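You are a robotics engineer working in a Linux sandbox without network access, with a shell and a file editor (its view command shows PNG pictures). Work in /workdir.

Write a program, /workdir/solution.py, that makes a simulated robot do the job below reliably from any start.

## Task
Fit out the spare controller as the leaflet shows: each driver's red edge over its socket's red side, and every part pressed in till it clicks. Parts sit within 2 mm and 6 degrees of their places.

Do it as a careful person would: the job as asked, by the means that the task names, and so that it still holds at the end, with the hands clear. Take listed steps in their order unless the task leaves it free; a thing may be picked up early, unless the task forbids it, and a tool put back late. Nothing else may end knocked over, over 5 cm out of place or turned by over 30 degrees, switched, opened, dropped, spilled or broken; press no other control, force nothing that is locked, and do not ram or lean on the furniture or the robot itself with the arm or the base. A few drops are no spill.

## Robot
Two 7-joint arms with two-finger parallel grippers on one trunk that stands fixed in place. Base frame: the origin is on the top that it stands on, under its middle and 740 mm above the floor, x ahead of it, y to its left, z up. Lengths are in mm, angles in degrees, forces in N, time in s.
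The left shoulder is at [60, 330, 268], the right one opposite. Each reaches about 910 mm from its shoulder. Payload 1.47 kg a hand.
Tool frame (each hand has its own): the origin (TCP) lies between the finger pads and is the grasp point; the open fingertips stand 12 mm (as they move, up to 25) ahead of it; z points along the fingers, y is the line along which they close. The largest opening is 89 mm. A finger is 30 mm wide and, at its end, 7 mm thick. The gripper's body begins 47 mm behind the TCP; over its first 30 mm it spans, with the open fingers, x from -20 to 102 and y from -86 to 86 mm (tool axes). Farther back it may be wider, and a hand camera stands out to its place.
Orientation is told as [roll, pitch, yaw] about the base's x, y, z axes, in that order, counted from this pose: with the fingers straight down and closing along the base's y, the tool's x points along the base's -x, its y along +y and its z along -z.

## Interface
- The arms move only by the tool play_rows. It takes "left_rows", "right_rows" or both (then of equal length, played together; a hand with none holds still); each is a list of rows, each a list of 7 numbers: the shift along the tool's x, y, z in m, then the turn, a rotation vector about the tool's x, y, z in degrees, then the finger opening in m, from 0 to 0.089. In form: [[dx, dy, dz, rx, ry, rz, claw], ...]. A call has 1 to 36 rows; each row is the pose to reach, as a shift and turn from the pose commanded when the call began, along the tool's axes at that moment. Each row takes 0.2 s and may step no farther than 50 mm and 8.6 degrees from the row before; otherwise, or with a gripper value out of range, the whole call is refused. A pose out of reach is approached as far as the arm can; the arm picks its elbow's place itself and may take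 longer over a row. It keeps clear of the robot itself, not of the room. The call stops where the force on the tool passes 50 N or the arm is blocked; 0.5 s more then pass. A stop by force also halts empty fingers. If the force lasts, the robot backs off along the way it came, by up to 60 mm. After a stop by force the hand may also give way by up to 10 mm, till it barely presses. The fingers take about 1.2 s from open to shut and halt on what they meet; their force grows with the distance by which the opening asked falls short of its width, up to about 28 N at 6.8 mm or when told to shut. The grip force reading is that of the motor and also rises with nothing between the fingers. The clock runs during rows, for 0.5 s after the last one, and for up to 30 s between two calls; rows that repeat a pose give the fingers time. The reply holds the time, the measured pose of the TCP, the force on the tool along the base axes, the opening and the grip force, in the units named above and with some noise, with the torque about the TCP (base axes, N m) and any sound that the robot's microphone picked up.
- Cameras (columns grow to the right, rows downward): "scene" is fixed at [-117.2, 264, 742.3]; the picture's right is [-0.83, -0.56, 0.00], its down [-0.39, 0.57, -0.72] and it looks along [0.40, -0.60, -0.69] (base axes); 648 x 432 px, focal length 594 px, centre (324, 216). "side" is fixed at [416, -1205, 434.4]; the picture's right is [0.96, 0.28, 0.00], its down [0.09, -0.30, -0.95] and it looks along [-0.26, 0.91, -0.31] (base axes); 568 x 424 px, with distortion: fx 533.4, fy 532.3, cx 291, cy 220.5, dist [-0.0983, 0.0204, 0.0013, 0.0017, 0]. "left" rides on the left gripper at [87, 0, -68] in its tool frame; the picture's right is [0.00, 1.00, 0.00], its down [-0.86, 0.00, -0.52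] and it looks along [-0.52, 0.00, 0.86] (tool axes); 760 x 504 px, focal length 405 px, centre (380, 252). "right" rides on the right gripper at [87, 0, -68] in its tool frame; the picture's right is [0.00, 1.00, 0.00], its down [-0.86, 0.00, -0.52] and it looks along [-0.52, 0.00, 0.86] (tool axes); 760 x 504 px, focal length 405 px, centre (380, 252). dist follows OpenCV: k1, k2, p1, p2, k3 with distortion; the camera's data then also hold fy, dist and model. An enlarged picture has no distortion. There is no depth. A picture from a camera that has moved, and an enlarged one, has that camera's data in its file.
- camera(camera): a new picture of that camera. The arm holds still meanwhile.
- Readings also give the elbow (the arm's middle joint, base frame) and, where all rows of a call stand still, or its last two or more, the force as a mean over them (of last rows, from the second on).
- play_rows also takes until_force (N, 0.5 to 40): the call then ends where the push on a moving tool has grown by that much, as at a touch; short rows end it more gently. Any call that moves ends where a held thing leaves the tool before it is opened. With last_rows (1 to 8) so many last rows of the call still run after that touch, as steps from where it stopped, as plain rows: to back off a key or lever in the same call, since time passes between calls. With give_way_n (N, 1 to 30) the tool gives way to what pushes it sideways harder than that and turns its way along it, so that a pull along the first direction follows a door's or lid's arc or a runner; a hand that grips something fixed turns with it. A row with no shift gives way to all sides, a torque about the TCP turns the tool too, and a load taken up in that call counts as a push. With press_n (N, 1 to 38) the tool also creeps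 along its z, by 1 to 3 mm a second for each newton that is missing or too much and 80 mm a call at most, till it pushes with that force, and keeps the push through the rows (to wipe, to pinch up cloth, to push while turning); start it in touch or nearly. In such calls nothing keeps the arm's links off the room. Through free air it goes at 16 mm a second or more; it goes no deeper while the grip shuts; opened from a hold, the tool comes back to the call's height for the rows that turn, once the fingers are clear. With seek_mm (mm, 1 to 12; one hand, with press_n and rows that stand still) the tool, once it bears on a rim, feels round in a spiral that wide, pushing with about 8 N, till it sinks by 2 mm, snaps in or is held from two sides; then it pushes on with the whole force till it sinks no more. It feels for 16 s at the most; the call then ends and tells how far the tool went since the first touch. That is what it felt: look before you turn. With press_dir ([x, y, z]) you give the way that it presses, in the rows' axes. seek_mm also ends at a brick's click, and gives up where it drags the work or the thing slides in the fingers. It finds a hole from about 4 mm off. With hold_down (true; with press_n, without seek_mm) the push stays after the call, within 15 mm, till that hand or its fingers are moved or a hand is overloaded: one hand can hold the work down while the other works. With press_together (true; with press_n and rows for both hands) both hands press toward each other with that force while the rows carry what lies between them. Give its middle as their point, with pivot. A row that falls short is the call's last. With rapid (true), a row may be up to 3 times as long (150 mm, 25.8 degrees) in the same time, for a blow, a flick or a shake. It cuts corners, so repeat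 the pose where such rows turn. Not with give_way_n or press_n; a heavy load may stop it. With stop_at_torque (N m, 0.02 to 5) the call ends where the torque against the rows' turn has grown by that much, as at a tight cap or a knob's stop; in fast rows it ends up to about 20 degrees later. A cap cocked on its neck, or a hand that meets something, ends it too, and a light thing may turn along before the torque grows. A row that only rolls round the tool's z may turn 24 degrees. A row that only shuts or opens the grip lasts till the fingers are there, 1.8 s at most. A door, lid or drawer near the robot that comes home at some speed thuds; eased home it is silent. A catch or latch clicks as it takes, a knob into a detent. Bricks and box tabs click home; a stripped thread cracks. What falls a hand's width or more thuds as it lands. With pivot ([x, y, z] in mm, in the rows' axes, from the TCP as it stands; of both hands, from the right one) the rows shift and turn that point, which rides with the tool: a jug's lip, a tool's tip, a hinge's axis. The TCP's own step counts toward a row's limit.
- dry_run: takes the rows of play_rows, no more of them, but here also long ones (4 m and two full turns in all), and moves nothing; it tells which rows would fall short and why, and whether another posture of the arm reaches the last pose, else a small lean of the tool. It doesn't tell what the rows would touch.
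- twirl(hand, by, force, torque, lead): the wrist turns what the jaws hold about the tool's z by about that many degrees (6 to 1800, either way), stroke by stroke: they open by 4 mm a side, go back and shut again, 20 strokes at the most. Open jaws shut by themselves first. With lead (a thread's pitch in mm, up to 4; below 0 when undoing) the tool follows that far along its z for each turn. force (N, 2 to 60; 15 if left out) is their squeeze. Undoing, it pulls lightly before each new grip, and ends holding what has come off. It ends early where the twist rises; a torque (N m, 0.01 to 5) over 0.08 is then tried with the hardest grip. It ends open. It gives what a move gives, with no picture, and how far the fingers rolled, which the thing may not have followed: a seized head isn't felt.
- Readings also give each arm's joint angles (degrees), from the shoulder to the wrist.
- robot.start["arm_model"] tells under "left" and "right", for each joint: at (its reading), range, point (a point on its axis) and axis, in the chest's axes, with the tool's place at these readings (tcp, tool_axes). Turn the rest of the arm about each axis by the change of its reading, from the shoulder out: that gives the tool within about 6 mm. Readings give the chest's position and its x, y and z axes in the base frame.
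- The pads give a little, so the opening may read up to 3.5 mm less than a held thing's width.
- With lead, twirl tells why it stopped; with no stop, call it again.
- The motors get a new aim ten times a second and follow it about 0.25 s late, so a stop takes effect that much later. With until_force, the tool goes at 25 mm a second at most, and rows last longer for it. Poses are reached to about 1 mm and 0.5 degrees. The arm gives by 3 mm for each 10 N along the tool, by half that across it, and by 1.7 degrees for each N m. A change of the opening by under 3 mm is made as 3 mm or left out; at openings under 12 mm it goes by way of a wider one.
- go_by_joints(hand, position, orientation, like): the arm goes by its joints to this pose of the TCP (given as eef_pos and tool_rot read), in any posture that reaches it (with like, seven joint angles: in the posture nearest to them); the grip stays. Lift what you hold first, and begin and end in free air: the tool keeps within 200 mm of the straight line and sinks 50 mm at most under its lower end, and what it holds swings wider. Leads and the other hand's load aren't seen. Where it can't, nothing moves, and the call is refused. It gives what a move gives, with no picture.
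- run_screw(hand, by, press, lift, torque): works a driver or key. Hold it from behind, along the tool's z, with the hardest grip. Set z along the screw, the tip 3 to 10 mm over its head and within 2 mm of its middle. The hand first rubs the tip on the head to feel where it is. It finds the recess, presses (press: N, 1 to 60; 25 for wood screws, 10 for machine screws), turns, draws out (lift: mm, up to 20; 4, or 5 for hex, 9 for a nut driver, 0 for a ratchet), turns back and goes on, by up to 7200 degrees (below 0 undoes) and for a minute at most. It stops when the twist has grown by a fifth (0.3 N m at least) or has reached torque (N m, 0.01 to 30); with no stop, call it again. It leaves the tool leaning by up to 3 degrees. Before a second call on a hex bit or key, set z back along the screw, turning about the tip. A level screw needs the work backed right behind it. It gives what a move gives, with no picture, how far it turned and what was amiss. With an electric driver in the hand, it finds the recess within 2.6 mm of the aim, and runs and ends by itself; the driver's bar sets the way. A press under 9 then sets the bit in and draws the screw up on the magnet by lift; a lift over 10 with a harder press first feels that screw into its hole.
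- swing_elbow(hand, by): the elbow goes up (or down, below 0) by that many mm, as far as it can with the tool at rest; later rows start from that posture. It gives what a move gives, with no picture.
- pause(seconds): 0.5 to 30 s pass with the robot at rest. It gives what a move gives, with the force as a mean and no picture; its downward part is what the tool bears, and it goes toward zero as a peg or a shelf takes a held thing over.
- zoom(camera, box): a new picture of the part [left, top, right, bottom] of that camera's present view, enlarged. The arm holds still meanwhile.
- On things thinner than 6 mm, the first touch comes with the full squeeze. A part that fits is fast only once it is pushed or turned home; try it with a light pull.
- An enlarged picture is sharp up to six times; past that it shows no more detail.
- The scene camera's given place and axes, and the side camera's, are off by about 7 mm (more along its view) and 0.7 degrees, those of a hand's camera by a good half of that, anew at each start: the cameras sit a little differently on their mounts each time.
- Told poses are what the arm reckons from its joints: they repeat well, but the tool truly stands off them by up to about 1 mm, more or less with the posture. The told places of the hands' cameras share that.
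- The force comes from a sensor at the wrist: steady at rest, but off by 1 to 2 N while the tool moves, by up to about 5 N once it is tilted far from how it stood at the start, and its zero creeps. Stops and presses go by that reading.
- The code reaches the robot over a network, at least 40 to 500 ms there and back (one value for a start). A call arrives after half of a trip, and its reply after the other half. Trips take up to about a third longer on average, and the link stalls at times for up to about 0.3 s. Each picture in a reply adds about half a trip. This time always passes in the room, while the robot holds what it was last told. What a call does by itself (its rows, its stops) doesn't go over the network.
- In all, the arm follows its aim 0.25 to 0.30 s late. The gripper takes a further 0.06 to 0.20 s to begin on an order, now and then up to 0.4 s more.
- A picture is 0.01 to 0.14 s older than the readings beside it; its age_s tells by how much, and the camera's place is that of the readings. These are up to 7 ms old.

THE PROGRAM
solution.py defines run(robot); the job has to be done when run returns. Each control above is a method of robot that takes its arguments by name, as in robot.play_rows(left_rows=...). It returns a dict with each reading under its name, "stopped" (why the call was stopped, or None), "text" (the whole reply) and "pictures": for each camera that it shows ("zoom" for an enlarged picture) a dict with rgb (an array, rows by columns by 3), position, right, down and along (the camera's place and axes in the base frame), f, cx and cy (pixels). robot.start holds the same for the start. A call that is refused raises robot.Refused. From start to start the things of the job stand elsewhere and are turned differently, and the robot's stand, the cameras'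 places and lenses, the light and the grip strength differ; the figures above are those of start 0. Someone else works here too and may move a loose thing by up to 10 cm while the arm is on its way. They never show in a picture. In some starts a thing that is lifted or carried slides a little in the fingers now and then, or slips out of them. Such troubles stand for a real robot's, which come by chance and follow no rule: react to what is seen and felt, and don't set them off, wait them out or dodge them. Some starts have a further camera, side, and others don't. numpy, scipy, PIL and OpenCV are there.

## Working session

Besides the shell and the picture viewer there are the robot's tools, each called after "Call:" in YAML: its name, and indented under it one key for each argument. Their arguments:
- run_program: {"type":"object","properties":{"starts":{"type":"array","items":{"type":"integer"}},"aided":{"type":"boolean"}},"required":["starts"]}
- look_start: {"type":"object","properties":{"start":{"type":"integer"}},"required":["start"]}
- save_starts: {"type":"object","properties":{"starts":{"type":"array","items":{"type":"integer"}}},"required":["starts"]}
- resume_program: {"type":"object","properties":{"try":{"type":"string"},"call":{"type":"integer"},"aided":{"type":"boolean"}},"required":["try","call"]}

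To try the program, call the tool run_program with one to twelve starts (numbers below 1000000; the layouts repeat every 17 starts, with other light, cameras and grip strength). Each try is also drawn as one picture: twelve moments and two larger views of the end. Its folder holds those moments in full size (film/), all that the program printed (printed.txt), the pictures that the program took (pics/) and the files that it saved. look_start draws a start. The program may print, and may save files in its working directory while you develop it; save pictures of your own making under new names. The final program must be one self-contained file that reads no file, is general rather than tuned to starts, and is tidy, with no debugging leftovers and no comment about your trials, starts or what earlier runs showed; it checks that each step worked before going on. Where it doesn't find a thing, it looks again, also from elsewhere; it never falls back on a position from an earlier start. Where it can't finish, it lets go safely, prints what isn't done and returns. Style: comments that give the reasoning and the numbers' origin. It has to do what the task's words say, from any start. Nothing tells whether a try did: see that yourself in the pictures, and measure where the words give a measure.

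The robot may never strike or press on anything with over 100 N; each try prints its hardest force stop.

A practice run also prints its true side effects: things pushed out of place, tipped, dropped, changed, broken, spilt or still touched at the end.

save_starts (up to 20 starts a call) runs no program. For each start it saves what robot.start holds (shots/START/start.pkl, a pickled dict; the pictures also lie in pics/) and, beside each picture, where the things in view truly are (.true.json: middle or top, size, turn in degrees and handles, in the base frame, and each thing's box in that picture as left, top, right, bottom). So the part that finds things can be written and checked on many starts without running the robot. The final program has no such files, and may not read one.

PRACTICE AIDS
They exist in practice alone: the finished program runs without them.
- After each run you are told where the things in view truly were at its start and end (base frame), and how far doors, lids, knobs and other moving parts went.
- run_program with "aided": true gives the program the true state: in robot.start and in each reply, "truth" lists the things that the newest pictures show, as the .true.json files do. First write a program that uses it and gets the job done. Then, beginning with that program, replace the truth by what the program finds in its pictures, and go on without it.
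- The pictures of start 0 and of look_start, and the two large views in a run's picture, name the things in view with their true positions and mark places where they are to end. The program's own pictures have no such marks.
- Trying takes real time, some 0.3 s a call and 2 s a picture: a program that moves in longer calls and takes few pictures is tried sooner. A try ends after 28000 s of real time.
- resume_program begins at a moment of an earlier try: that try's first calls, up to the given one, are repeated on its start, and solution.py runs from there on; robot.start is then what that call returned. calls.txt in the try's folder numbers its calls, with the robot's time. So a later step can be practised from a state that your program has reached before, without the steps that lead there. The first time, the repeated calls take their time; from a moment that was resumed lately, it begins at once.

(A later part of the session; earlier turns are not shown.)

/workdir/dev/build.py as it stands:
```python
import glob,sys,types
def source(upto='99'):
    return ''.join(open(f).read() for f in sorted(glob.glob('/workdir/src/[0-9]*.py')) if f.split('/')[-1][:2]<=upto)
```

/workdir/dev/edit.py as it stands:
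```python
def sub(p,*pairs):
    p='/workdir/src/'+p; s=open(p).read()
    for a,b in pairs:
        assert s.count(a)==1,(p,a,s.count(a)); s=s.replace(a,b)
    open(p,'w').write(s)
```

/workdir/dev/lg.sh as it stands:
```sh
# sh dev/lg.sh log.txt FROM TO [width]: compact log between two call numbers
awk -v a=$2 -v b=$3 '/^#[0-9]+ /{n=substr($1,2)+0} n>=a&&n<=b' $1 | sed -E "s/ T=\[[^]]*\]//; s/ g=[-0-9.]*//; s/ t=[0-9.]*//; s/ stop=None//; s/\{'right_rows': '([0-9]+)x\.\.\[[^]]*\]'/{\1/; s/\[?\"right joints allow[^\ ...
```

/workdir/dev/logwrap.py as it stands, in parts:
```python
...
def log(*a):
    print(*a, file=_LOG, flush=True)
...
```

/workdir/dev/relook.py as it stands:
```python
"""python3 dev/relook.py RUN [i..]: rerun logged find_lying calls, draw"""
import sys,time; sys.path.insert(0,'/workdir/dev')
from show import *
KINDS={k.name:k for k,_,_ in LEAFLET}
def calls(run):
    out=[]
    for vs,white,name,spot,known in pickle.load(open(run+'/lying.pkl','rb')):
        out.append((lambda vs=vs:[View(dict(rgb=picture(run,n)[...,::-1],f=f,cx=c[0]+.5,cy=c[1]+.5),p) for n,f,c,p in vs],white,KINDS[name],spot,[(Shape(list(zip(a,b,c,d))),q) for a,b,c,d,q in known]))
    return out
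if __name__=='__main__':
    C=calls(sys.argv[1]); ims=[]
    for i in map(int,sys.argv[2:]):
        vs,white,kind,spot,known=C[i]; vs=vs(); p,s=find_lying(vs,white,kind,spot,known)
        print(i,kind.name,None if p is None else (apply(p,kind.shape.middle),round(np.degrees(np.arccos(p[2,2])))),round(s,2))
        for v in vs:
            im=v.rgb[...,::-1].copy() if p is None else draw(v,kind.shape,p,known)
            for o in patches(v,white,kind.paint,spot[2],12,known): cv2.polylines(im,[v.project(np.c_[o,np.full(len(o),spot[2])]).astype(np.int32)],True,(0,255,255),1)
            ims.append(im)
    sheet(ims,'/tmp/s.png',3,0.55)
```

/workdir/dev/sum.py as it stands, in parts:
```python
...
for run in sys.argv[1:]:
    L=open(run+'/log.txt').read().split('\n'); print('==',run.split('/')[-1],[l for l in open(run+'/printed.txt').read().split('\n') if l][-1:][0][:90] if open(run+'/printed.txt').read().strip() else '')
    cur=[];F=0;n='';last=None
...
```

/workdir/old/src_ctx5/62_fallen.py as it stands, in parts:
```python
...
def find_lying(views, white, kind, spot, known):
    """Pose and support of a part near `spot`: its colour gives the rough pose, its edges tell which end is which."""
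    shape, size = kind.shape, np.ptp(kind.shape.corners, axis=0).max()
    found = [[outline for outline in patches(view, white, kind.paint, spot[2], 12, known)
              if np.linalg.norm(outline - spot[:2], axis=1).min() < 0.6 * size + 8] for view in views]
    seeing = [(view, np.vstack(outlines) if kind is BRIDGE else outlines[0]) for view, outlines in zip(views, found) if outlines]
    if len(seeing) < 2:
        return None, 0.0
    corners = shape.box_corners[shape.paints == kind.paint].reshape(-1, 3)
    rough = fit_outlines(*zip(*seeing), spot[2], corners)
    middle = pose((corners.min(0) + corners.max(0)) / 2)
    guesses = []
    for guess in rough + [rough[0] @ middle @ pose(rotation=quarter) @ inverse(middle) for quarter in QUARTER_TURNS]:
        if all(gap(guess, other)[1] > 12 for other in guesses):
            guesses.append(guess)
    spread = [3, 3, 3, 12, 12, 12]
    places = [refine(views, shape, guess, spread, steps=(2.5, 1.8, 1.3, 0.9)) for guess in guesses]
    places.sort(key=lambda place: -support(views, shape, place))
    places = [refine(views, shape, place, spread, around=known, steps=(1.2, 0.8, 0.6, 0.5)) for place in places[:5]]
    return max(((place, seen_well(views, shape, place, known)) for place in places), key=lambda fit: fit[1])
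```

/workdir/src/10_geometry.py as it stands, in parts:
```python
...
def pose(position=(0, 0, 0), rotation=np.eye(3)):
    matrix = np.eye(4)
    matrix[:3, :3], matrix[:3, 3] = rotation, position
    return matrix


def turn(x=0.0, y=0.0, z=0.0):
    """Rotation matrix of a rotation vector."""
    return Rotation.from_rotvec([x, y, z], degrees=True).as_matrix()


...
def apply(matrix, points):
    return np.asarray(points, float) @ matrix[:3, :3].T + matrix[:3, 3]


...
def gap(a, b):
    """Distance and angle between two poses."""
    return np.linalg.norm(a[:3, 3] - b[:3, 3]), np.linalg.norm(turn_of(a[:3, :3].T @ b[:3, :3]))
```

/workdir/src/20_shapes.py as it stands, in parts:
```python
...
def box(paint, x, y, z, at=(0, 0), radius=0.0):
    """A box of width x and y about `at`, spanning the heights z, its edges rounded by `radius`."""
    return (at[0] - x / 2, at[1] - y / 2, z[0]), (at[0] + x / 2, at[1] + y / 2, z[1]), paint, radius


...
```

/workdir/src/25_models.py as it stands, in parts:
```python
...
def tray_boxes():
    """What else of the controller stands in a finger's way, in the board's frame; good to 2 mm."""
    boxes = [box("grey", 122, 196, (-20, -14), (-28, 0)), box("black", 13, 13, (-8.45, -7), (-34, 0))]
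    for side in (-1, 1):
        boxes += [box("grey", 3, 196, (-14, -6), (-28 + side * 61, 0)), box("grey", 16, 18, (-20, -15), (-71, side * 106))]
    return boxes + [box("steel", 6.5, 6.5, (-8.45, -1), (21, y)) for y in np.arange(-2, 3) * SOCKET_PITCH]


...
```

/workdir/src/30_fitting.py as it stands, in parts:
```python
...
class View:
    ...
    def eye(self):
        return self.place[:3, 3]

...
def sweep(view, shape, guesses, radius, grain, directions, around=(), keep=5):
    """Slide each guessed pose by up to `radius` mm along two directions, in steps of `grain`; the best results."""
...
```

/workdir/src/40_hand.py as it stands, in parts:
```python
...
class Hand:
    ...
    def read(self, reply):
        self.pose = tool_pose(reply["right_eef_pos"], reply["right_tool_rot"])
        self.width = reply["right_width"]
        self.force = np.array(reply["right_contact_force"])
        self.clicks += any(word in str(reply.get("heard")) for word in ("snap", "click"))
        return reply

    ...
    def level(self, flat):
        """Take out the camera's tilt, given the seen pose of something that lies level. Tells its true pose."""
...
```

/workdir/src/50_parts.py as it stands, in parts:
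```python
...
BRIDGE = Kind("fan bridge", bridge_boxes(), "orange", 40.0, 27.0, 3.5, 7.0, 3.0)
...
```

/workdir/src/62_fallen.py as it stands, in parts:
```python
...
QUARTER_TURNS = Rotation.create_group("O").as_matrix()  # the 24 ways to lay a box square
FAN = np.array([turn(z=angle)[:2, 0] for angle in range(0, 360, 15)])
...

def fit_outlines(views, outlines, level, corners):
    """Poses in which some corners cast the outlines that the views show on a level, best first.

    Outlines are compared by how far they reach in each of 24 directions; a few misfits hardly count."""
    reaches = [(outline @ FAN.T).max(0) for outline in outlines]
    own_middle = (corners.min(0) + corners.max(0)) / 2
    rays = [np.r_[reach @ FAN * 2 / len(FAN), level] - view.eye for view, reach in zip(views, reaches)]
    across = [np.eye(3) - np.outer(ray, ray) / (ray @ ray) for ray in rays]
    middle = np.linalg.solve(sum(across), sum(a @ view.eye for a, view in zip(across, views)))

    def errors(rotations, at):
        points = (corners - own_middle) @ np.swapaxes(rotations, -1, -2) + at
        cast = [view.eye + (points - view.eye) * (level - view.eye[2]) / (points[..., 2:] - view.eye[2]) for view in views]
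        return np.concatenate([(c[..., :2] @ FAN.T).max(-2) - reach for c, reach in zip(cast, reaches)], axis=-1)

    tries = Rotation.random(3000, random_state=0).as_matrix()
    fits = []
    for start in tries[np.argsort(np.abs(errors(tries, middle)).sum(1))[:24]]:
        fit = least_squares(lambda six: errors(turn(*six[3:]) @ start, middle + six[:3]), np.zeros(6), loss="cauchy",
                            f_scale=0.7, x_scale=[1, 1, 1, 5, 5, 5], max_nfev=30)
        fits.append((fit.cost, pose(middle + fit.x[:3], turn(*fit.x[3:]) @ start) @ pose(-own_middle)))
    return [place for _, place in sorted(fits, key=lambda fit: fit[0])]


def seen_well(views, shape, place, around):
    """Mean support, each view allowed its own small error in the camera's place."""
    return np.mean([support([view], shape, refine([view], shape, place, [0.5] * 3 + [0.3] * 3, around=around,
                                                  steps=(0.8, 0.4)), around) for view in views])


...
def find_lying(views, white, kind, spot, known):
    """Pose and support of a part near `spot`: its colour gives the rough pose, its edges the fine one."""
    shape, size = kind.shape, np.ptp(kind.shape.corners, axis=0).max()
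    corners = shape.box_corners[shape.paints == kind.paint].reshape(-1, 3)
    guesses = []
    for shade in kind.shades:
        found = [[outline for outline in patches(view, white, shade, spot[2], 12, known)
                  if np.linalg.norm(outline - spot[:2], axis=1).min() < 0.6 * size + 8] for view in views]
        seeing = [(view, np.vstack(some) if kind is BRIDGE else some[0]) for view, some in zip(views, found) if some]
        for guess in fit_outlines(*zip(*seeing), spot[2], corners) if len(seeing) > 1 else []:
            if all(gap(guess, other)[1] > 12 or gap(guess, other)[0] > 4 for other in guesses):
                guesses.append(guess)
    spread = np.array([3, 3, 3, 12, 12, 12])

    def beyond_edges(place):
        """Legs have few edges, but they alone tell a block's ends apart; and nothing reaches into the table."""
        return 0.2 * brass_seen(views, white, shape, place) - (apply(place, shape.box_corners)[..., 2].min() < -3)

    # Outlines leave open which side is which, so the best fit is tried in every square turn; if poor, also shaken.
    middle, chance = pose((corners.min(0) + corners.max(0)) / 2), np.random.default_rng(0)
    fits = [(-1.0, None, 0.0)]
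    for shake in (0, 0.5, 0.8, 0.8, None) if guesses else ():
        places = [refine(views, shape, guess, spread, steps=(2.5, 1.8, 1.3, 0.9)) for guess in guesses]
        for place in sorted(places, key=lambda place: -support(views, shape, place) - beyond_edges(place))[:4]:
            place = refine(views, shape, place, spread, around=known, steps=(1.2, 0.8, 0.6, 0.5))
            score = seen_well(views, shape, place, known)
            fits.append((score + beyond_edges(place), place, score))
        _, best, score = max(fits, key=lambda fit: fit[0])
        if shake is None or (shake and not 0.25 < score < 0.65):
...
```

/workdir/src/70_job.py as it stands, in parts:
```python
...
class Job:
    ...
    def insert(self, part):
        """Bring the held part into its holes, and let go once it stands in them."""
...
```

View /tmp/s.png

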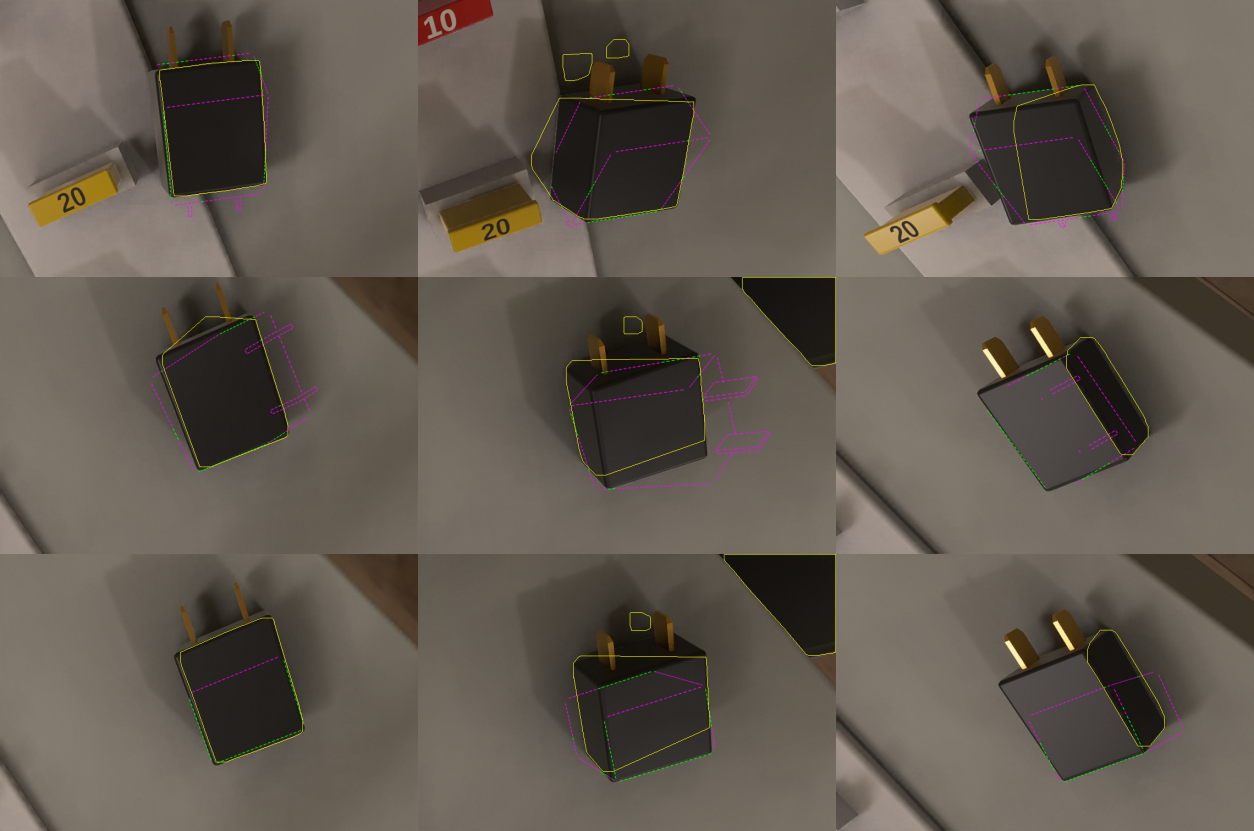

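```bash
cd /workdir && cat src/30_fitting.py src/20_shapes.py; cat dev/lying.py
```

```text
# ---------------------------------------------------------------- pictures and model fitting

class View:
    """A picture of the hand's camera, which stands at `place` (x right, y down, z along the view)."""

    def __init__(self, picture, place):
        self.rgb = np.ascontiguousarray(picture["rgb"][..., :3])
        self.f = float(picture["f"])
        # Pixel centres lie at whole numbers here, at halves in the camera's data.
        self.centre = np.array([picture["cx"], picture["cy"]], float) - 0.5
        if np.any(picture.get("dist", 0)):
            told, ideal = (np.array([[self.f, 0, self.centre[0]], [0, fy, self.centre[1]], [0, 0, 1]])
                           for fy in (picture.get("fy", self.f), self.f))
            self.rgb = cv2.undistort(self.rgb, told, np.array(picture["dist"], float), None, ideal)
        self.size = np.array(self.rgb.shape[1::-1])
        self.smooth = cv2.GaussianBlur(self.rgb.astype(np.float32), (0, 0), 0.8)
        self.place = place

    @property
    def eye(self):
        return self.place[:3, 3]

    def project(self, points):
        local = (np.asarray(points, float) - self.eye) @ self.place[:3, :3]
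        return local[..., :2] / np.maximum(local[..., 2:], 1.0) * self.f + self.centre

    def scale(self, points):
        """Pixels to the mm at these points."""
        return self.f / np.maximum((np.asarray(points, float) - self.eye) @ self.place[:3, 2], 1.0)

    def rays(self, pixels):
        flat = (np.asarray(pixels, float) - self.centre) / self.f
        rays = np.concatenate([flat, np.ones(flat.shape[:-1] + (1,))], -1) @ self.place[:3, :3].T
        return rays / np.linalg.norm(rays, axis=-1, keepdims=True)

    def on_level(self, pixels, z):
        rays = self.rays(pixels)
        return self.eye + rays * (z - self.eye[2]) / np.minimum(rays[..., 2:], -1e-3)

    def inside(self, pixels, margin=0):
        return np.all((pixels >= margin) & (pixels <= self.size - 1 - margin), axis=-1)

    def colours(self, pixels):
        flat = pixels.reshape(len(pixels), -1, 2).astype(np.float32)
        found = cv2.remap(self.smooth, flat, None, cv2.INTER_LINEAR, borderMode=cv2.BORDER_REPLICATE)
        return found.reshape(pixels.shape[:-1] + (3,))


class Edges:
    """The edge samples of a shape that a view should show, with the colour step expected at each.

    `around` lists (shape, pose) of things that may hide it or lie behind it."""

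    def __init__(self, view, shape, place, around=()):
        points = apply(place, shape.points)
        pixels = view.project(points)
        along = view.project(points + shape.tangents @ place[:3, :3].T * 0.1) - pixels
        length = np.linalg.norm(along, axis=1)
        scale = view.scale(points)
        index = np.flatnonzero(view.inside(pixels, 4) & (length > 0.03 * scale))
        normals = along[index, ::-1] * [-1, 1] / length[index, None]
        distance = np.linalg.norm(points[index] - view.eye, axis=1)
        sides = [self._beside(view, pixels[index] + normals * s * 0.04 * scale[index, None], shape, place, around)
                 for s in (-1, 1)]
        (far_a, colour_a), (far_b, colour_b) = sides
        step = np.where((np.isfinite(far_a) & np.isfinite(far_b))[:, None], colour_b - colour_a, np.nan)
        strength = np.linalg.norm(step, axis=1)
        keep = (np.abs(np.minimum(far_a, far_b) - distance) < 0.35) & ~(strength < 15)
        self.index, self.normals = index[keep], normals[keep]
        self.points = shape.seen_from(apply(inverse(place), view.eye), self.index)
        self.pixels, self.scale = view.project(apply(place, self.points)), scale[self.index]
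        self.reach = shape.half[self.index] * length[self.index] * 10
        # A step between two faces of one paint has no sure sign, nor has one to an unknown ground.
        hue_a, hue_b = (c / np.linalg.norm(c, axis=1, keepdims=True) for c in (colour_a, colour_b))
        ratio = np.abs(np.log(colour_a.sum(1) / colour_b.sum(1)))
        sure = np.isfinite(strength) & ((np.linalg.norm(hue_a - hue_b, axis=1) > 0.2) | (ratio > 0.7))
        self.sure = sure[keep]
        self.step = np.where(sure[:, None], step / np.maximum(strength, 1)[:, None], 0)[keep]

    @staticmethod
    def _beside(view, pixels, shape, place, around):
        rays = view.rays(pixels)
        far, colour = np.full(len(rays), np.inf), np.ones((len(rays), 3))
        for other, at in [(shape, place), *around]:
            distance, first, normal = other.cast(at, view.eye, rays)
            shade = SIDE_SHADE + (1 - SIDE_SHADE) * np.abs(normal[:, 2:])
            nearer = distance < far
            far[nearer], colour[nearer] = distance[nearer], (other.colours[first] * shade)[nearer]
        return far, colour

    def response(self, change, level):
        """How much like the expected edge a colour change is, from 0 to 1.

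        It counts relative to the brightness, so that edges between dark faces count too."""
        extra = (slice(None),) + (None,) * (change.ndim - 2)
        signed = np.maximum((change * self.step[extra]).sum(-1), 0)
        size = np.where(self.sure[extra], signed, np.linalg.norm(change, axis=-1)) / (level + 40)
        return size / (size + 0.15)

    def match(self, view, within):
        """The nearest good edge along each normal within so many mm: offsets in pixels, and weights."""
        span = np.maximum(within * self.scale, 1.5)
        half = int(np.ceil(span.max())) + 2
        offsets = np.arange(-half - 1, half + 2.0)
        along = self.normals[:, ::-1] * [1, -1] * self.reach[:, None]
        line = self.pixels[:, None] + offsets[:, None] * self.normals[:, None]
        profile = np.mean([view.colours(line + along[:, None] * s) for s in (-0.7, -0.35, 0, 0.35, 0.7)], axis=0)
        change = profile[:, 2:] - profile[:, :-2]
        response = self.response(change, profile[:, 1:-1].mean(-1))
        slope = np.linalg.norm(change, axis=-1)
        offsets = offsets[2:-2]
        peak = (slope[:, 1:-1] >= slope[:, 2:]) & (slope[:, 1:-1] > slope[:, :-2])
        worth = response[:, 1:-1] * peak * np.exp(-(offsets / span[:, None]) ** 2) * (np.abs(offsets) <= span[:, None])
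        best = worth.argmax(1)
        each = np.arange(len(best))
        before, top, after = (slope[each, best + k] for k in range(3))
        fraction = 0.5 * (before - after) / np.minimum(before - 2 * top + after, -1e-6)
        weight = np.where(worth[each, best] > 0.1, response[each, best + 1], 0)
        return offsets[best] + np.clip(fraction, -0.5, 0.5), weight


def misfit(view, edges, points, offsets):
    """Distances in mm from the projected samples to the edges found."""
    moved = ((view.project(points) - edges.pixels) * edges.normals).sum(1)
    return (moved - offsets) / edges.scale


def support(views, shape, place, around=()):
    """Share of the expected edges that the views show where they should be."""
    total = count = 0
    for view in views:
        edges = Edges(view, shape, place, around)
        if len(edges.index):
            offsets, weight = edges.match(view, 0.4)
            slack = np.maximum(0.25 * edges.scale, 1.0)
            total += (np.minimum(weight / 0.5, 1) * np.exp(-(offsets / slack) ** 2)).sum()
            count += len(weight)
    return total / max(count, 20)


def refine(views, shape, place, spread, axes=np.eye(3), around=(), steps=(1.0, 0.6, 0.4, 0.3), expected=None):
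    """Fit a pose to the edges in the views.

    `spread` is how far it may lie from `expected` (the first guess if left out), as three shifts
    and three turns along `axes`; `steps` are the shrinking search widths in mm."""
    expected = place if expected is None else expected
    frame = pose(apply(expected, shape.middle), axes)
    local = inverse(frame) @ expected
    spread = np.asarray(spread, float)
    offset = inverse(frame) @ place @ inverse(local)
    six = np.r_[offset[:3, 3], turn_of(offset)]
    for within in steps:
        place = frame @ nudge(six) @ local
        found = []
        for view in views:
            edges = Edges(view, shape, place, around)
            if len(edges.index):
                found.append((view, edges, *edges.match(view, within)))
        if not found:
            break
        weight = np.concatenate([item[3] for item in found])

        def errors(six):
            at = frame @ nudge(six) @ local
            return np.concatenate([misfit(view, edges, apply(at, edges.points), offsets)
                                   for view, edges, offsets, _ in found])

        for _ in range(4):
            error = errors(six)
            slopes = np.array([(errors(six + d) - error) / 0.01 for d in np.eye(6) * 0.01]).T
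            # Samples along one edge err together, so each counts as good to 0.3 mm only.
            trust = weight / (1 + (error / (0.25 * within)) ** 2) / 0.3 ** 2
            six = six - np.linalg.solve(slopes.T @ (slopes * trust[:, None]) + np.diag(spread ** -2),
                                        slopes.T @ (trust * error) + six / spread ** 2)
    return frame @ nudge(six) @ local


def sweep(view, shape, guesses, radius, grain, directions, around=(), keep=5):
    """Slide each guessed pose by up to `radius` mm along two directions, in steps of `grain`; the best results."""
    scale = view.scale(apply(guesses[0], shape.middle))
    shrink = min(1.0, 1 / (grain * scale))
    small = cv2.resize(view.rgb, None, fx=shrink, fy=shrink, interpolation=cv2.INTER_AREA).astype(np.float32)
    small = cv2.GaussianBlur(small, (0, 0), 0.9)
    across, down = (cv2.Sobel(small, -1, *d, ksize=1) for d in ((1, 0), (0, 1)))
    half = int(np.ceil(radius * scale * shrink))
    stack = np.pad(np.dstack([across, down, small.mean(-1)]), ((half + 2,) * 2, (half + 2,) * 2, (0, 0)))
    windows = np.lib.stride_tricks.sliding_window_view(stack, (2 * half + 1,) * 2, axis=(0, 1))
    results = []
    for guess in guesses:
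        edges = Edges(view, shape, guess, around)
        if len(edges.index) < 15:
            continue
        columns, rows = np.clip(np.round((edges.pixels + 0.5) * shrink - 0.5), 0, np.array(small.shape[1::-1]) - 1).astype(int).T + 2
        patch = np.moveaxis(windows[rows, columns], 1, -1)
        normals = edges.normals.astype(np.float32)[:, None, None]
        change = patch[..., :3] * normals[..., :1] + patch[..., 3:6] * normals[..., 1:]
        score = edges.response(change, patch[..., 6]).mean(0).astype(np.float32)
        middle = apply(guess, shape.middle)
        slopes = (view.project(middle + directions) - view.project(middle)).T
        for row, column in np.argwhere((score == cv2.dilate(score, np.ones((5, 5)))) & (score > 0.9 * score.max())):
            amounts = np.linalg.lstsq(slopes, (np.array([column, row]) - half) / shrink, rcond=None)[0]
            results.append((score[row, column], shifted(guess, amounts @ directions)))
    results.sort(key=lambda result: -result[0])
    return [place for _, place in results[:keep]]


def locate(view, shape, guesses, radius, spread, axes=np.eye(3), around=()):
    """The best fit within `radius` mm of the guesses, along the first two of `axes`: pose and support."""
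    best = guesses[0], 0.0
    grain = max(0.3, radius / 14)
    for start in sweep(view, shape, guesses, radius, grain, axes.T[:2], around):
        place = refine([view], shape, start, spread, axes, around, steps=np.geomspace(2.5 * grain, 0.3, 6))
        best = max(best, (place, support([view], shape, place, around)), key=lambda result: result[1])
    return best


# ---------------------------------------------------------------- shapes
# Every thing is a set of boxes, measured from close pictures of it.

PAINT = {  # rough RGB of an upward face; only the direction of a difference is used
    "red": (205, 45, 40), "blue": (35, 95, 200), "gold": (205, 140, 35), "yellow": (220, 180, 30),
    "orange": (230, 120, 40), "white": (225, 220, 205), "cream": (200, 192, 160),
    "black": (55, 53, 52), "hole": (14, 12, 12), "green": (45, 100, 60), "grey": (135, 133, 138),
    "brass": (215, 140, 60), "steel": (np.nan,) * 3, "pink": (220, 150, 155),
    "stand": (200, 192, 188), "finger": (36, 34, 32),
}
SIDE_SHADE = 0.6  # light comes from above, so upright faces are darker


def box(paint, x, y, z, at=(0, 0), radius=0.0):
    """A box of width x and y about `at`, spanning the heights z, its edges rounded by `radius`."""
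    return (at[0] - x / 2, at[1] - y / 2, z[0]), (at[0] + x / 2, at[1] + y / 2, z[1]), paint, radius


def opening(x, y, z, at):
    """A hole in a top face, as a dark film on it."""
    return box("hole", x, y, (z, z + 0.01), at)


class Shape:
    """Boxes in a thing's own frame, with sample points along their edges."""

    def __init__(self, boxes, spacing=1.0):
        self.low = np.array([b[0] for b in boxes], float)
        self.high = np.array([b[1] for b in boxes], float)
        self.paints = np.array([b[2] for b in boxes])
        self.colours = np.array([PAINT[b[2]] for b in boxes], float)
        self.radii = np.array([b[3] for b in boxes], float)
        rows = []
        for index, size in enumerate(self.high - self.low):
            for axis in np.flatnonzero(size > 0.3):
                straight = size[axis] - 2 * self.radii[index]
                count = int(np.clip(round(straight / spacing), 1, 24))
                others = [a for a in range(3) if a != axis]
                for corner in itertools.product(*[(0, 1) if size[a] > 0.3 else (1,) for a in others]):
                    for step in range(count):
                        share = np.zeros(3)
                        share[others] = corner
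                        share[axis] = (self.radii[index] + (step + 0.5) * straight / count) / size[axis]
                        rows.append((index, axis, straight / count / 2, *share))
        rows = np.array(rows)
        self.owner, self.half, self.share = rows[:, 0].astype(int), rows[:, 2], rows[:, 3:]
        self.tangents = np.eye(3)[rows[:, 1].astype(int)]
        self.points = self.low[self.owner] + self.share * (self.high - self.low)[self.owner]
        self.box_corners = np.array([list(itertools.product(*zip(*ends))) for ends in zip(self.low, self.high)])
        self.corners = np.array(list(itertools.product(*zip(self.low.min(0), self.high.max(0)))))
        self.middle = self.corners.mean(0)

    def seen_from(self, eye, index):
        """Where these samples appear: a rounded edge shows inside its sharp one, by how much depends on the view."""
        tangents, points = self.tangents[index], self.points[index]
        outward, to_eye = (2 * self.share[index] - 1) * (1 - tangents), eye - points
        grazing = np.cross(tangents, to_eye)
        grazing *= np.sign((grazing * outward).sum(1, keepdims=True)) / np.linalg.norm(grazing, axis=1, keepdims=True)
        outline = (outward * to_eye > 0).sum(1, keepdims=True) == 1
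        return points + self.radii[self.owner[index], None] * (np.where(outline, grazing, outward / 2 ** 0.5) - outward)

    def cast(self, place, origin, rays):
        """Where rays first meet the shape: distance (inf for a miss), box and the face's normal."""
        start = apply(inverse(place), origin)
        local = rays @ place[:3, :3]
        local = np.where(np.abs(local) < 1e-9, 1e-9, local)
        enter = np.full((len(rays), len(self.low)), -np.inf)
        leave = -enter
        axis = np.zeros(enter.shape, int)
        for a in range(3):
            one = (self.low[:, a] - start[a]) / local[:, a:a + 1]
            two = (self.high[:, a] - start[a]) / local[:, a:a + 1]
            near = np.minimum(one, two)
            axis[near > enter] = a
            enter, leave = np.maximum(enter, near), np.minimum(leave, np.maximum(one, two))
        enter[(enter > leave) | (enter < 0)] = np.inf
        first = enter.argmin(1)
        each = np.arange(len(rays))
        return enter[each, first], first, place[:3, :3].T[axis[each, first]]


import sys,time; sys.path.insert(0,'/workdir/dev')
from drops import *
D=load(sys.argv[1]); parts=[Part(*s) for s in LEAFLET]
sel=[int(a) for a in sys.argv[2:]] or range(len(D))
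def one(k):
    d=D[k]; kind=parts[d['index']].kind; white=table_colour(d['views'][3]); t=time.process_time()
    known=[(BOARD,d['board']),(TRAY,d['board'])]+[(parts[i].shape,p) for i,p in d['known']]
    p,s=find_lying(d['views'][:3],white,kind,d['spot'],known)
    if p is None: return k,None,f"{k} {kind.name} none"
    e=apply(p,kind.shape.middle)-d['truth']['centre']; tilt=np.degrees(np.arccos(p[2,2]))
    return k,p,f"{k} {kind.name[:6]} s={s:.2f} err={np.linalg.norm(e):.1f} tilt {tilt:.0f}/{d['truth']['tilt']} cpu={time.process_time()-t:.0f}"+(' BAD' if np.linalg.norm(e)>2.5 or abs(tilt-d['truth']['tilt'])>8 else '')
if __name__=='__main__':
    import multiprocessing as mp; cv2.setNumThreads(0)
    R=mp.Pool(2).map(one,sel,1); ims=[]
    print('\n'.join(' | '.join(r[2] for r in R[i:i+3]) for i in range(0,len(R),3)))
    pickle.dump({k:p for k,p,_ in R},open('/tmp/lying.pkl','wb'))
    for k,p,_ in R[:5]:
        for v in D[k]['views'][:3]: ims.append(draw(v,parts[D[k]['index']].shape,p) if p is not None else v.rgb[...,::-1])
    sheet(ims,'/tmp/s.png',3,0.5)
```

```bash
cd /workdir && cat dev/edit.py && python3 - <<'E'
exec(open('dev/edit.py').read())
sub('62_fallen.py',
('''def fit_outlines(views, outlines, level, corners):
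    """Poses in which some corners cast the outlines that the views show on a level, best first.

    Outlines are compared by how far they reach in each of 24 directions; a few misfits hardly count."""
    reaches = [(outline @ FAN.T).max(0) for outline in outlines]
    own_middle = (corners.min(0) + corners.max(0)) / 2
    rays = [np.r_[reach @ FAN * 2 / len(FAN), level] - view.eye for view, reach in zip(views, reaches)]
    across = [np.eye(3) - np.outer(ray, ray) / (ray @ ray) for ray in rays]
    middle = np.linalg.solve(sum(across), sum(a @ view.eye for a, view in zip(across, views)))
''','''def crossing(views, outlines, level):
    """The point nearest to the rays through the middles of the outlines that the views show on a level."""
    middles = [(outline @ FAN.T).max(0) @ FAN * 2 / len(FAN) for outline in outlines]
    rays = [np.r_[middle, level] - view.eye for view, middle in zip(views, middles)]
    across = [np.eye(3) - np.outer(ray, ray) / (ray @ ray) for ray in rays]
    return np.linalg.solve(sum(across), sum(a @ view.eye for a, view in zip(across, views)))


def fit_outlines(views, outlines, level, corners):
    """Poses in which some corners cast the outlines that the views show on a level, best first.

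    Outlines are compared by how far they reach in each of 24 directions; a few misfits hardly count."""
    reaches = [(outline @ FAN.T).max(0) for outline in outlines]
    own_middle, middle = (corners.min(0) + corners.max(0)) / 2, crossing(views, outlines, level)
'''),
('''def seen_well(''','''def fit_flat(views, kind, middle):
    """Poses near a point in which a part lies with a side up: one view gives its place across, the next its depth."""
    shape, (radius, step) = kind.shape, (28, 3) if kind is BRIDGE else (11, 10)
    sides = [side for side in QUARTER_TURNS if (kind.period == 360 or side[:, 0].sum() > 0)
             and not (kind is BRIDGE and abs(side[2, 1]) > 0.5)]
    guesses = [pose(middle, turn(z=yaw) @ side) @ pose(-shape.middle) for side in sides for yaw in range(0, 90, step)]
    ray = middle - views[0].eye
    ways = np.array([way / np.linalg.norm(way) for way in (ray, np.cross(ray, middle - views[1].eye))])
    return [place for guess in sweep(views[0], shape, guesses, radius, radius / 14, np.eye(3)[:2], keep=16)
            for place in sweep(views[1], shape, [guess], radius / 2, radius / 14, ways, keep=1)]


def seen_well('''),
('''        for guess in fit_outlines(*zip(*seeing), spot[2], corners) if len(seeing) > 1 else []:
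            if all(gap(guess, other)[1] > 12 or gap(guess, other)[0] > 4 for other in guesses):
                guesses.append(guess)
''','''        if len(seeing) < 2:
            continue
        seeing = *zip(*seeing), spot[2]
        for guess in fit_flat(views, kind, crossing(*seeing)) + fit_outlines(*seeing, corners):
            if all(gap(guess, other)[1] > 12 or gap(guess, other)[0] > 4 for other in guesses):
                guesses.append(guess)
'''))
sub('25_models.py',('box("grey", 122, 196, (-20, -14), (-28, 0))','box("grey", 122, 196, (-20, -10), (-28, 0))'))
E
cat > dev/relall.py <<'E'
"""python3 dev/relall.py RUN.. : rerun all logged find_lying calls, compare with the log"""
import sys,re; sys.path.insert(0,'/workdir/dev')
from relook import *
J=[]
for run in sys.argv[1:]:
    old=re.findall(r'lying pic(\d+) .* s=(\S+)',open(run+'/log.txt').read())
    J+=[(run,i,c,o) for i,(c,o) in enumerate(zip(calls(run),old))]
def one(k):
    run,i,(vs,white,kind,spot,known),o=J[k]; t=time.process_time(); p,s=find_lying(vs(),white,kind,spot,known)
    return f"{run[5:].replace('_start','/')}:{i} {kind.name[:6]} {o[1]}->{s:.2f} "+('' if p is None else f"{apply(p,kind.shape.middle).round().astype(int)} {np.degrees(np.arccos(p[2,2])):.0f}° {time.process_time()-t:.0f}s")
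if __name__=='__main__':
    import multiprocessing as mp; cv2.setNumThreads(0)
    R=[r for r in mp.Pool(2).map(one,range(len(J)),1) if '0.00->0.00' not in r]
    print('\n'.join(' | '.join(R[i:i+3]) for i in range(0,len(R),3)))
E
OMP_NUM_THREADS=1 timeout 570 python3 dev/relall.py runs/029_*
```

```text
def sub(p,*pairs):
    p='/workdir/src/'+p; s=open(p).read()
    for a,b in pairs:
        assert s.count(a)==1,(p,a,s.count(a)); s=s.replace(a,b)
    open(p,'w').write(s)multiprocessing.pool.RemoteTraceback: 
"""
Traceback (most recent call last):
  File "/workdir/dev/relall.py", line 9, in one
    run,i,(vs,white,kind,spot,known),o=J[k]; t=time.process_time(); p,s=find_lying(vs(),white,kind,spot,known)
                                                                        ~~~~~~~~~~^^^^^^^^^^^^^^^^^^^^^^^^^^^^
  File "<string>", line 985, in find_lying
ValueError: matmul: Input operand 0 does not have enough dimensions (has 0, gufunc core with signature (n?,k),(k,m?)->(n?,m?) requires 1)
"""

The above exception was the direct cause of the following exception:

Traceback (most recent call last):
  File "/workdir/dev/relall.py", line 13, in <module>
    R=[r for r in mp.Pool(2).map(one,range(len(J)),1) if '0.00->0.00' not in r]
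                  ~~~~~~~~~~~~~~^^^^^^^^^^^^^^^^^^^^^
ValueError: matmul: Input operand 0 does not have enough dimensions (has 0, gufunc core with signature (n?,k),(k,m?)->(n?,m?) requires 1)
```

```bash
cd /workdir && sed -i 's/fits = \[(-1.0, None, 0.0)\]/fits = [(-np.inf, None, 0.0)]/' src/62_fallen.py && OMP_NUM_THREADS=1 timeout 570 python3 dev/relall.py runs/029_*
```

```text
029/11:0 relay 0.73->0.09 [ 291 -510    7] 90° 4s | 029/11:1 relay 0.31->0.77 [ 323 -645    8] 91° 6s | 029/11:2 relay 0.73->0.73 [ 323 -645    8] 89° 6s
029/11:3 relay 0.65->0.65 [ 323 -644    8] 89° 9s | 029/11:4 relay 0.71->0.71 [ 321 -644    8] 88° 6s | 029/11:6 relay 0.37->0.15 [ 262 -592   14] 78° 4s
029/11:9 relay 0.14->0.14 [ 414 -506  -12] 177° 4s | 029/11:10 relay 0.25->0.45 [ 401 -414   26] 5° 10s | 029/11:11 relay 0.24->0.46 [ 400 -413   23] 5° 10s
029/11:13 relay 0.26->0.19 [ 398 -487   -9] 179° 4s | 029/11:14 relay 0.14->0.21 [ 413 -343   10] 93° 4s | 029/11:15 relay 0.13->0.31 [  27 -741   28] 4° 8s
029/11:17 relay 0.13->0.21 [ 350 -570   10] 88° 4s | 029/11:18 relay 0.01->0.00 [ 293 -464  -15] 5° 4s | 029/11:19 relay 0.15->0.41 [ 412 -498  -11] 6° 8s
029/11:20 fan br 0.19->0.19 [ 484 -413   38] 178° 10s | 029/11:21 fan br 0.19->0.19 [ 437 -425   40] 89° 11s | 029/11:22 fan br 0.61->0.61 [ 414 -423   20] 89° 18s
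029/11:23 fan br 0.62->0.62 [ 185 -586   21] 90° 19s | 029/11:24 fan br 0.61->0.61 [ 203 -629   21] 90° 18s | 029/11:25 fan br 0.76->0.76 [ 330 -405   22] 0° 9s
029/4:0 relay 0.42->0.21 [ 235 -436   17] 8° 6s | 029/4:1 relay 0.75->0.75 [ 246 -525    7] 90° 6s | 029/4:2 relay 0.73->0.73 [ 247 -525    8] 90° 6s
029/4:3 relay 0.73->0.73 [ 247 -525    8] 90° 6s | 029/4:4 fan br 0.70->0.70 [ 363 -349   22] 0° 10s | 029/7:1 relay 0.75->0.75 [ 392 -411   11] 90° 6s
029/7:2 relay 0.72->0.72 [ 293 -591    9] 90° 6s | 029/7:4 relay 0.23->0.77 [ 256 -536   10] 87° 6s | 029/7:5 relay 0.70->0.70 [ 255 -536   11] 86° 6s
029/7:7 relay 0.21->0.74 [ 270 -599    9] 90° 6s | 029/7:8 relay 0.44->0.77 [ 269 -599    7] 90° 6s | 029/7:9 fan br 0.15->0.66 [ 308 -313   38] 1° 10s
029/7:10 fan br 0.16->0.66 [ 307 -314   37] 1° 11s | 029/7:11 fan br 0.18->0.66 [ 308 -313   38] 1° 10s | 029/7:12 fan br 0.22->0.52 [ 307 -314   37] 1° 17s
029/7:13 fan br 0.67->0.67 [ 308 -314   38] 1° 10s
```

```bash
cd /workdir && grep -n "lying pic" runs/029_start11/log.txt | head -1; python3 dev/relook.py runs/029_start11 0 10 22
```

```text
81:   lying pic48 -> [ 307.41 -545.35    7.16][-31.06 -87.11 -34.18] tilt=91 s=0.73 cpu=3.0
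0 relay (array([ 290.67, -510.35,    7.01]), 90) 0.09
10 relay (array([ 400.82, -414.41,   25.97]), 5) 0.45
22 fan bridge (array([ 413.51, -422.75,   20.43]), 89) 0.61
```

View /tmp/s.png

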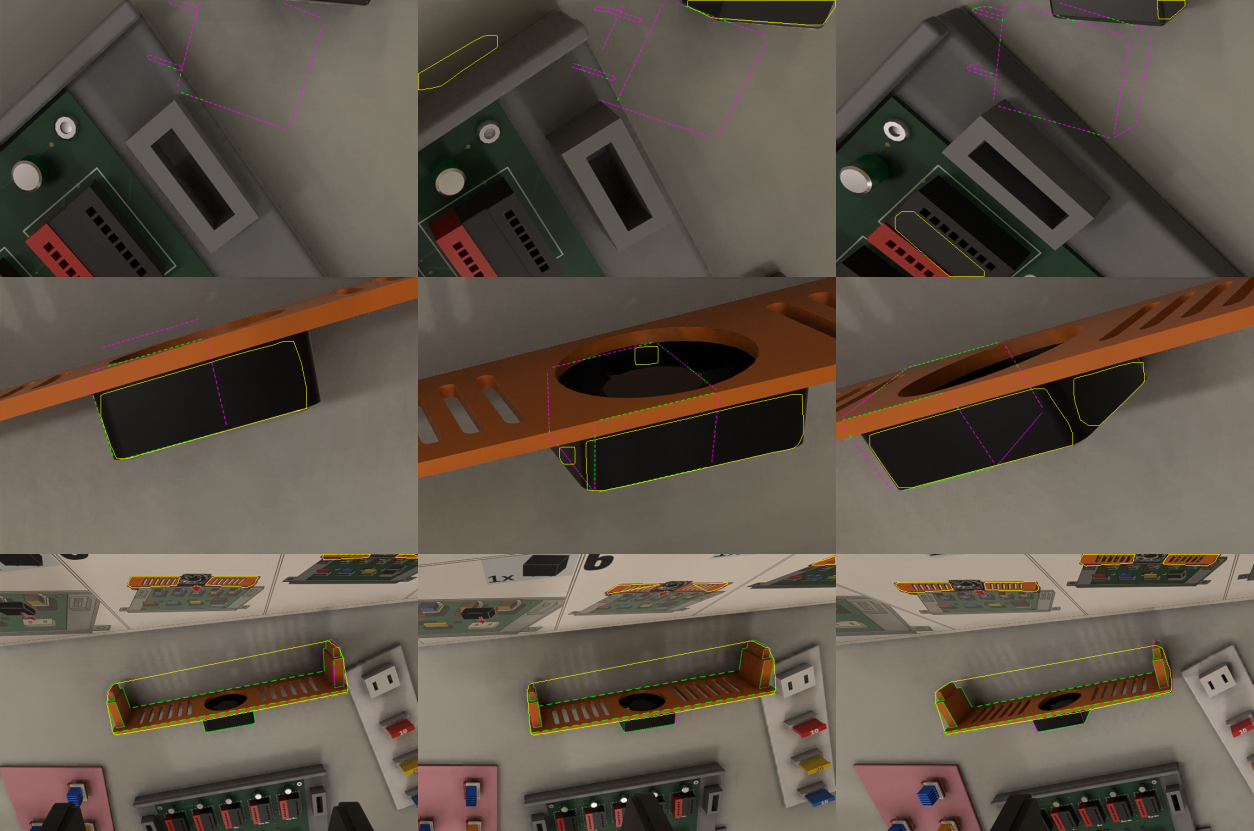

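```bash
cd /workdir && grep -E "^#[0-9]+ camera" runs/029_start11/log.txt | cut -d' ' -f1 | tr '\n' ' '; python3 dev/show.py runs/029_start11 3 0.55 $(grep -E "^#[0-9]+ camera" runs/029_start11/log.txt | cut -d' ' -f1 | tr -d '#' | sed -n 3,8p | sed 's/^/-/')
```

```text
#6 #10 #15 #112 #254 #288 #322 #374 #408 #412 #426 #468 #481 #486 #490 #495 #519 
```

View /tmp/s.png

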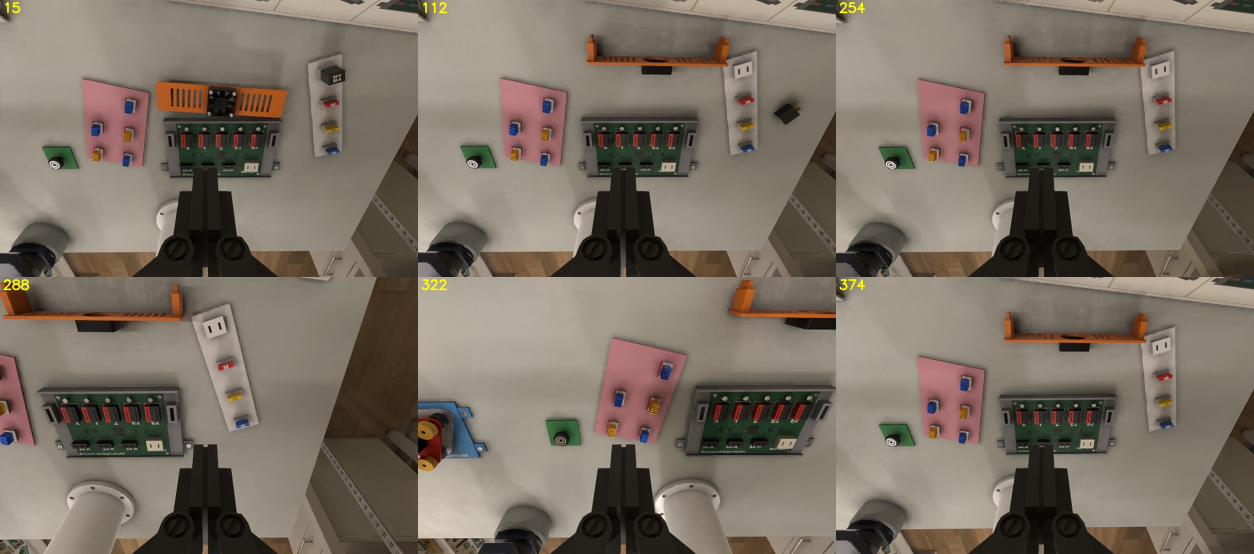

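```bash
cd /workdir && sh dev/lg.sh runs/029_start11/log.txt 24 108 150 | grep -E "^#|^>> (fetch|put|take|face|let|examine)" | grep -v " dry \| zoom" | sed -E 's/F=\[[-0-9., ]*\] //' | cut -c1-135
```

```text
#26 {1} p=[385.1, -379.4, 264.9] r=[0.1, 0.0, -180.0] w=36.1 q=[95, -32, -78, 112, 148, -77, -152] 
#28 {9} p=[380.6, -556.0, 80.8] r=[-0.1, 0.0, -162.5] w=36.1 q=[90, -61, -97, 117, 114, -72, -175] 
#30 {1} p=[380.6, -555.1, 76.2] r=[0.0, 0.1, -162.5] w=36.1 q=[91, -61, -97, 118, 114, -71, -175] 
>> take relay in its socket [ 386.99 -554.34 12.83][ 0. 0. 17.41] [ 381.27 -556.14 48.79][177.93 27.24 0. ] (20.0, 24.0)
#31 {6, 'until_force': 5} p=[380.6, -555.5, 48.8] r=[0.0, 0.0, -162.6] w=36.1 q=[92, -63, -100, 119, 110, -69, -173] 
#32 {1} p=[380.6, -555.5, 48.9] r=[0.0, 0.1, -162.6] w=22.0 q=[92, -62, -100, 119, 110, -69, -173] 
#33 {5} p=[381.8, -555.8, 60.5] r=[0.0, 0.1, -162.6] w=22.0 q=[91, -62, -99, 118, 112, -70, -174] 
#34 {2} p=[381.2, -555.2, 99.8] r=[0.0, 0.1, -162.6] w=22.0 q=[90, -62, -93, 117, 114, -75, -175] 
#35 {6} p=[280.9, -498.0, 99.7] r=[-0.1, -0.1, -172.9] w=27.9 q=[70, -54, -81, 143, 120, -67, -157] 
#36 {1} p=[280.9, -497.6, 99.4] r=[-0.2, -0.2, -172.9] w=0.0 q=[70, -54, -81, 143, 120, -67, -157] 
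#37 {1} p=[280.9, -497.6, 99.4] r=[-0.2, -0.2, -172.9] w=4.0 q=[70, -54, -81, 143, 120, -67, -157] 
#38 {5} p=[280.9, -497.4, 124.0] r=[-0.2, -0.2, -172.9] w=4.0 q=[68, -55, -77, 142, 123, -70, -159] 
>> examine relay in its socket [ 280.9 -497.6 99.4]
#39 {1} p=[281.1, -497.3, 123.8] r=[-0.2, -0.2, -172.9] w=80.3 q=[68, -55, -77, 142, 123, -70, -159] 
#41 {8} p=[229.6, -457.3, 109.5] r=[0.2, 0.1, 142.8] w=80.3 q=[53, -43, -66, 154, 132, -57, -118] 
#44 {5} p=[313.0, -414.8, 109.9] r=[0.2, 0.0, 142.9] w=80.3 q=[81, -32, -81, 142, 138, -53, -112] 
#47 {7} p=[209.3, -549.8, 109.7] r=[-0.1, 0.1, 142.8] w=80.3 q=[47, -47, -78, 144, 126, -62, -136] 
>> fetch relay in its socket
>> face_end [ 300.83 -539.51 7.06]
#49 {9} p=[260.6, -330.4, 329.4] r=[-0.1, 0.0, 142.8] w=80.3 q=[55, -33, -32, 125, 163, -84, -113] 
#50 JOINTS REFUSED it found no way there; nothing moved
#51 JOINTS p=[491.8, -330.7, 553.7] r=[-0.4, 55.2, 179.6] w=80.3 q=[0, -40, 0, 125, 0, 40, 0] []
#52 JOINTS p=[260.1, -329.7, 329.9] r=[-0.1, -0.1, 179.8] w=80.3 q=[0, -56, 0, 142, 0, 94, 0] []
#53 JOINTS p=[301.4, -539.3, 200.5] r=[-0.1, 0.3, -100.1] w=80.3 q=[31, -60, -57, 144, -47, 83, -79] []
#55 {10} p=[296.1, -536.2, 73.7] r=[0.0, -0.3, -41.2] w=80.3 q=[37, -70, -80, 153, -72, 76, -129] 
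#56 {1} p=[296.2, -536.5, 73.8] r=[-0.1, -0.4, -41.3] w=34.3 q=[37, -70, -80, 153, -72, 76, -129] 
>> take relay in its socket [ 307.41 -545.35 7.16][-31.06 -87.11 -34.18] [ 296.34 -535.53 29.19][ 63.84 168.3 0. ] (3, np.float64(33.39
#57 {22, 'until_force': 3} p=[296.4, -536.4, 41.6] r=[-0.1, -0.4, -41.3] w=34.3 q=[39, -69, -87, 154, -78, 72, -127] 
#58 {9, 'until_force': 3} p=[296.7, -536.7, 29.0] r=[-0.1, -0.4, -41.3] w=34.3 q=[40, -69, -90, 154, -81, 71, -126] 
#59 {1} p=[296.6, -536.4, 29.4] r=[-0.1, -0.5, -41.3] w=22.0 q=[40, -69, -90, 154, -81, 71, -126] 
#60 {5} p=[296.2, -536.0, 40.5] r=[-0.1, -0.4, -41.3] w=22.0 q=[39, -69, -87, 154, -79, 73, -127] 
>> put_down relay in its socket list
#68 {12} p=[318.5, -641.8, 40.8] r=[-0.2, -0.8, -41.2] w=22.0 q=[46, -71, -92, 136, -79, 74, -138] 
#69 {16, 'until_force': 3} p=[318.6, -641.5, 29.7] r=[-0.2, -0.8, -41.2] w=22.0 q=[47, -71, -94, 136, -80, 73, -138] stop=stopped in
>> let_go
#70 {1} p=[318.5, -641.6, 29.7] r=[-0.2, -0.8, -41.2] w=22.0 q=[47, -71, -94, 136, -80, 73, -138] 
#71 {1} p=[318.5, -641.6, 29.7] r=[-0.2, -0.8, -41.2] w=30.8 q=[47, -71, -94, 136, -80, 73, -138] 
#72 {4} p=[318.0, -641.7, 62.8] r=[-0.2, -0.8, -41.2] w=30.8 q=[45, -69, -89, 136, -75, 75, -139] 
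>> examine relay in its socket [ 322.57 -645.08 7.31]
#73 {1} p=[318.2, -641.7, 62.4] r=[-0.2, -0.8, -41.2] w=80.3 q=[45, -69, -89, 136, -75, 75, -139] 
#80 {12} p=[258.9, -328.6, 327.4] r=[-0.4, -1.0, -41.2] w=80.3 q=[42, -63, -20, 142, -19, 99, -109] 
#81 JOINTS p=[260.3, -330.0, 330.3] r=[0.0, 0.2, -180.0] w=80.3 q=[-67, -38, 36, 126, -159, -86, 141] []
#83 {11} p=[279.4, -595.2, 109.7] r=[0.1, -0.2, 129.8] w=80.3 q=[-172, -33, 104, 124, -139, -55, 138] 
#86 {5} p=[372.0, -571.3, 109.6] r=[0.1, -0.1, 129.9] w=80.3 q=[-166, -45, 105, 113, -130, -63, 147] 
#94 {10} p=[260.2, -330.5, 329.9] r=[0.1, 0.1, 129.9] w=80.3 q=[-90, -51, 40, 128, -150, -94, 171] 
#95 JOINTS p=[260.6, -330.3, 330.4] r=[-0.2, -0.1, -179.9] w=80.3 q=[-67, -38, 36, 126, -159, -87, 141] []
#102 {2} p=[259.6, -329.2, 330.2] r=[-0.2, -0.1, 179.9] w=80.3 q=[-67, -38, 36, 126, -159, -87, 142] 
#103 JOINTS REFUSED it found no way there; nothing moved
#104 JOINTS p=[492.2, -329.9, 554.2] r=[0.2, 54.9, -179.8] w=80.3 q=[0, -40, 0, 125, 0, 40, 0] []
#105 JOINTS p=[260.3, -329.5, 330.0] r=[0.0, 0.0, -180.0] w=80.3 q=[67, -38, -36, 126, 159, -86, -141] []
#107 {13} p=[241.5, -680.9, 109.8] r=[-0.1, 0.0, 129.9] w=80.3 q=[63, -54, -98, 114, 122, -70, -140] 
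```

```bash
cd /workdir && grep -E "^#(54|61|64|67|74) " runs/029_start11/log.txt | cut -c1-330
```

```text
#54 dry {'right_rows': '6x..[-108.88   23.28  109.89   -1.49    3.81  179.84   80.  ]'} -> 'every row is in reach'
#61 dry {'right_rows': '4x..[ -82.5   -78.28   14.2     0.69    0.39 -121.55    0.  ]'} -> 'right hand would fall short: row 2, 3, 4 (row 2: joint 2, 7 at its end (1 is at the shoulder); short by 70.0 mm and 74.0 degrees; another posture of the arm reaches the last pose)'
#64 dry {'right_rows': '4x..[-89.97 -47.37  14.04   0.41  -0.05 -60.9    0.  ]'} -> 'right hand would fall short: row 2, 3, 4 (row 2: joint 7 at its end (1 is at the shoulder); short by 26.0 mm and 16.0 degrees; another posture of the arm reaches the last pose)'
#67 dry {'right_rows': '4x..[-86.04 -64.24  13.98   0.1   -0.4   -0.25   0.  ]'} -> 'every row is in reach'
#74 dry {'right_rows': '3x..[  58.12   10.05  -48.04   -1.1    -0.18 -171.02   80.  ]'} -> 'right hand would fall short: row 2, 3 (row 2: joint 7 at its end (1 is at the shoulder); short by 49.0 mm and 131.0 degrees; another posture of the arm reaches the last pose)'
```

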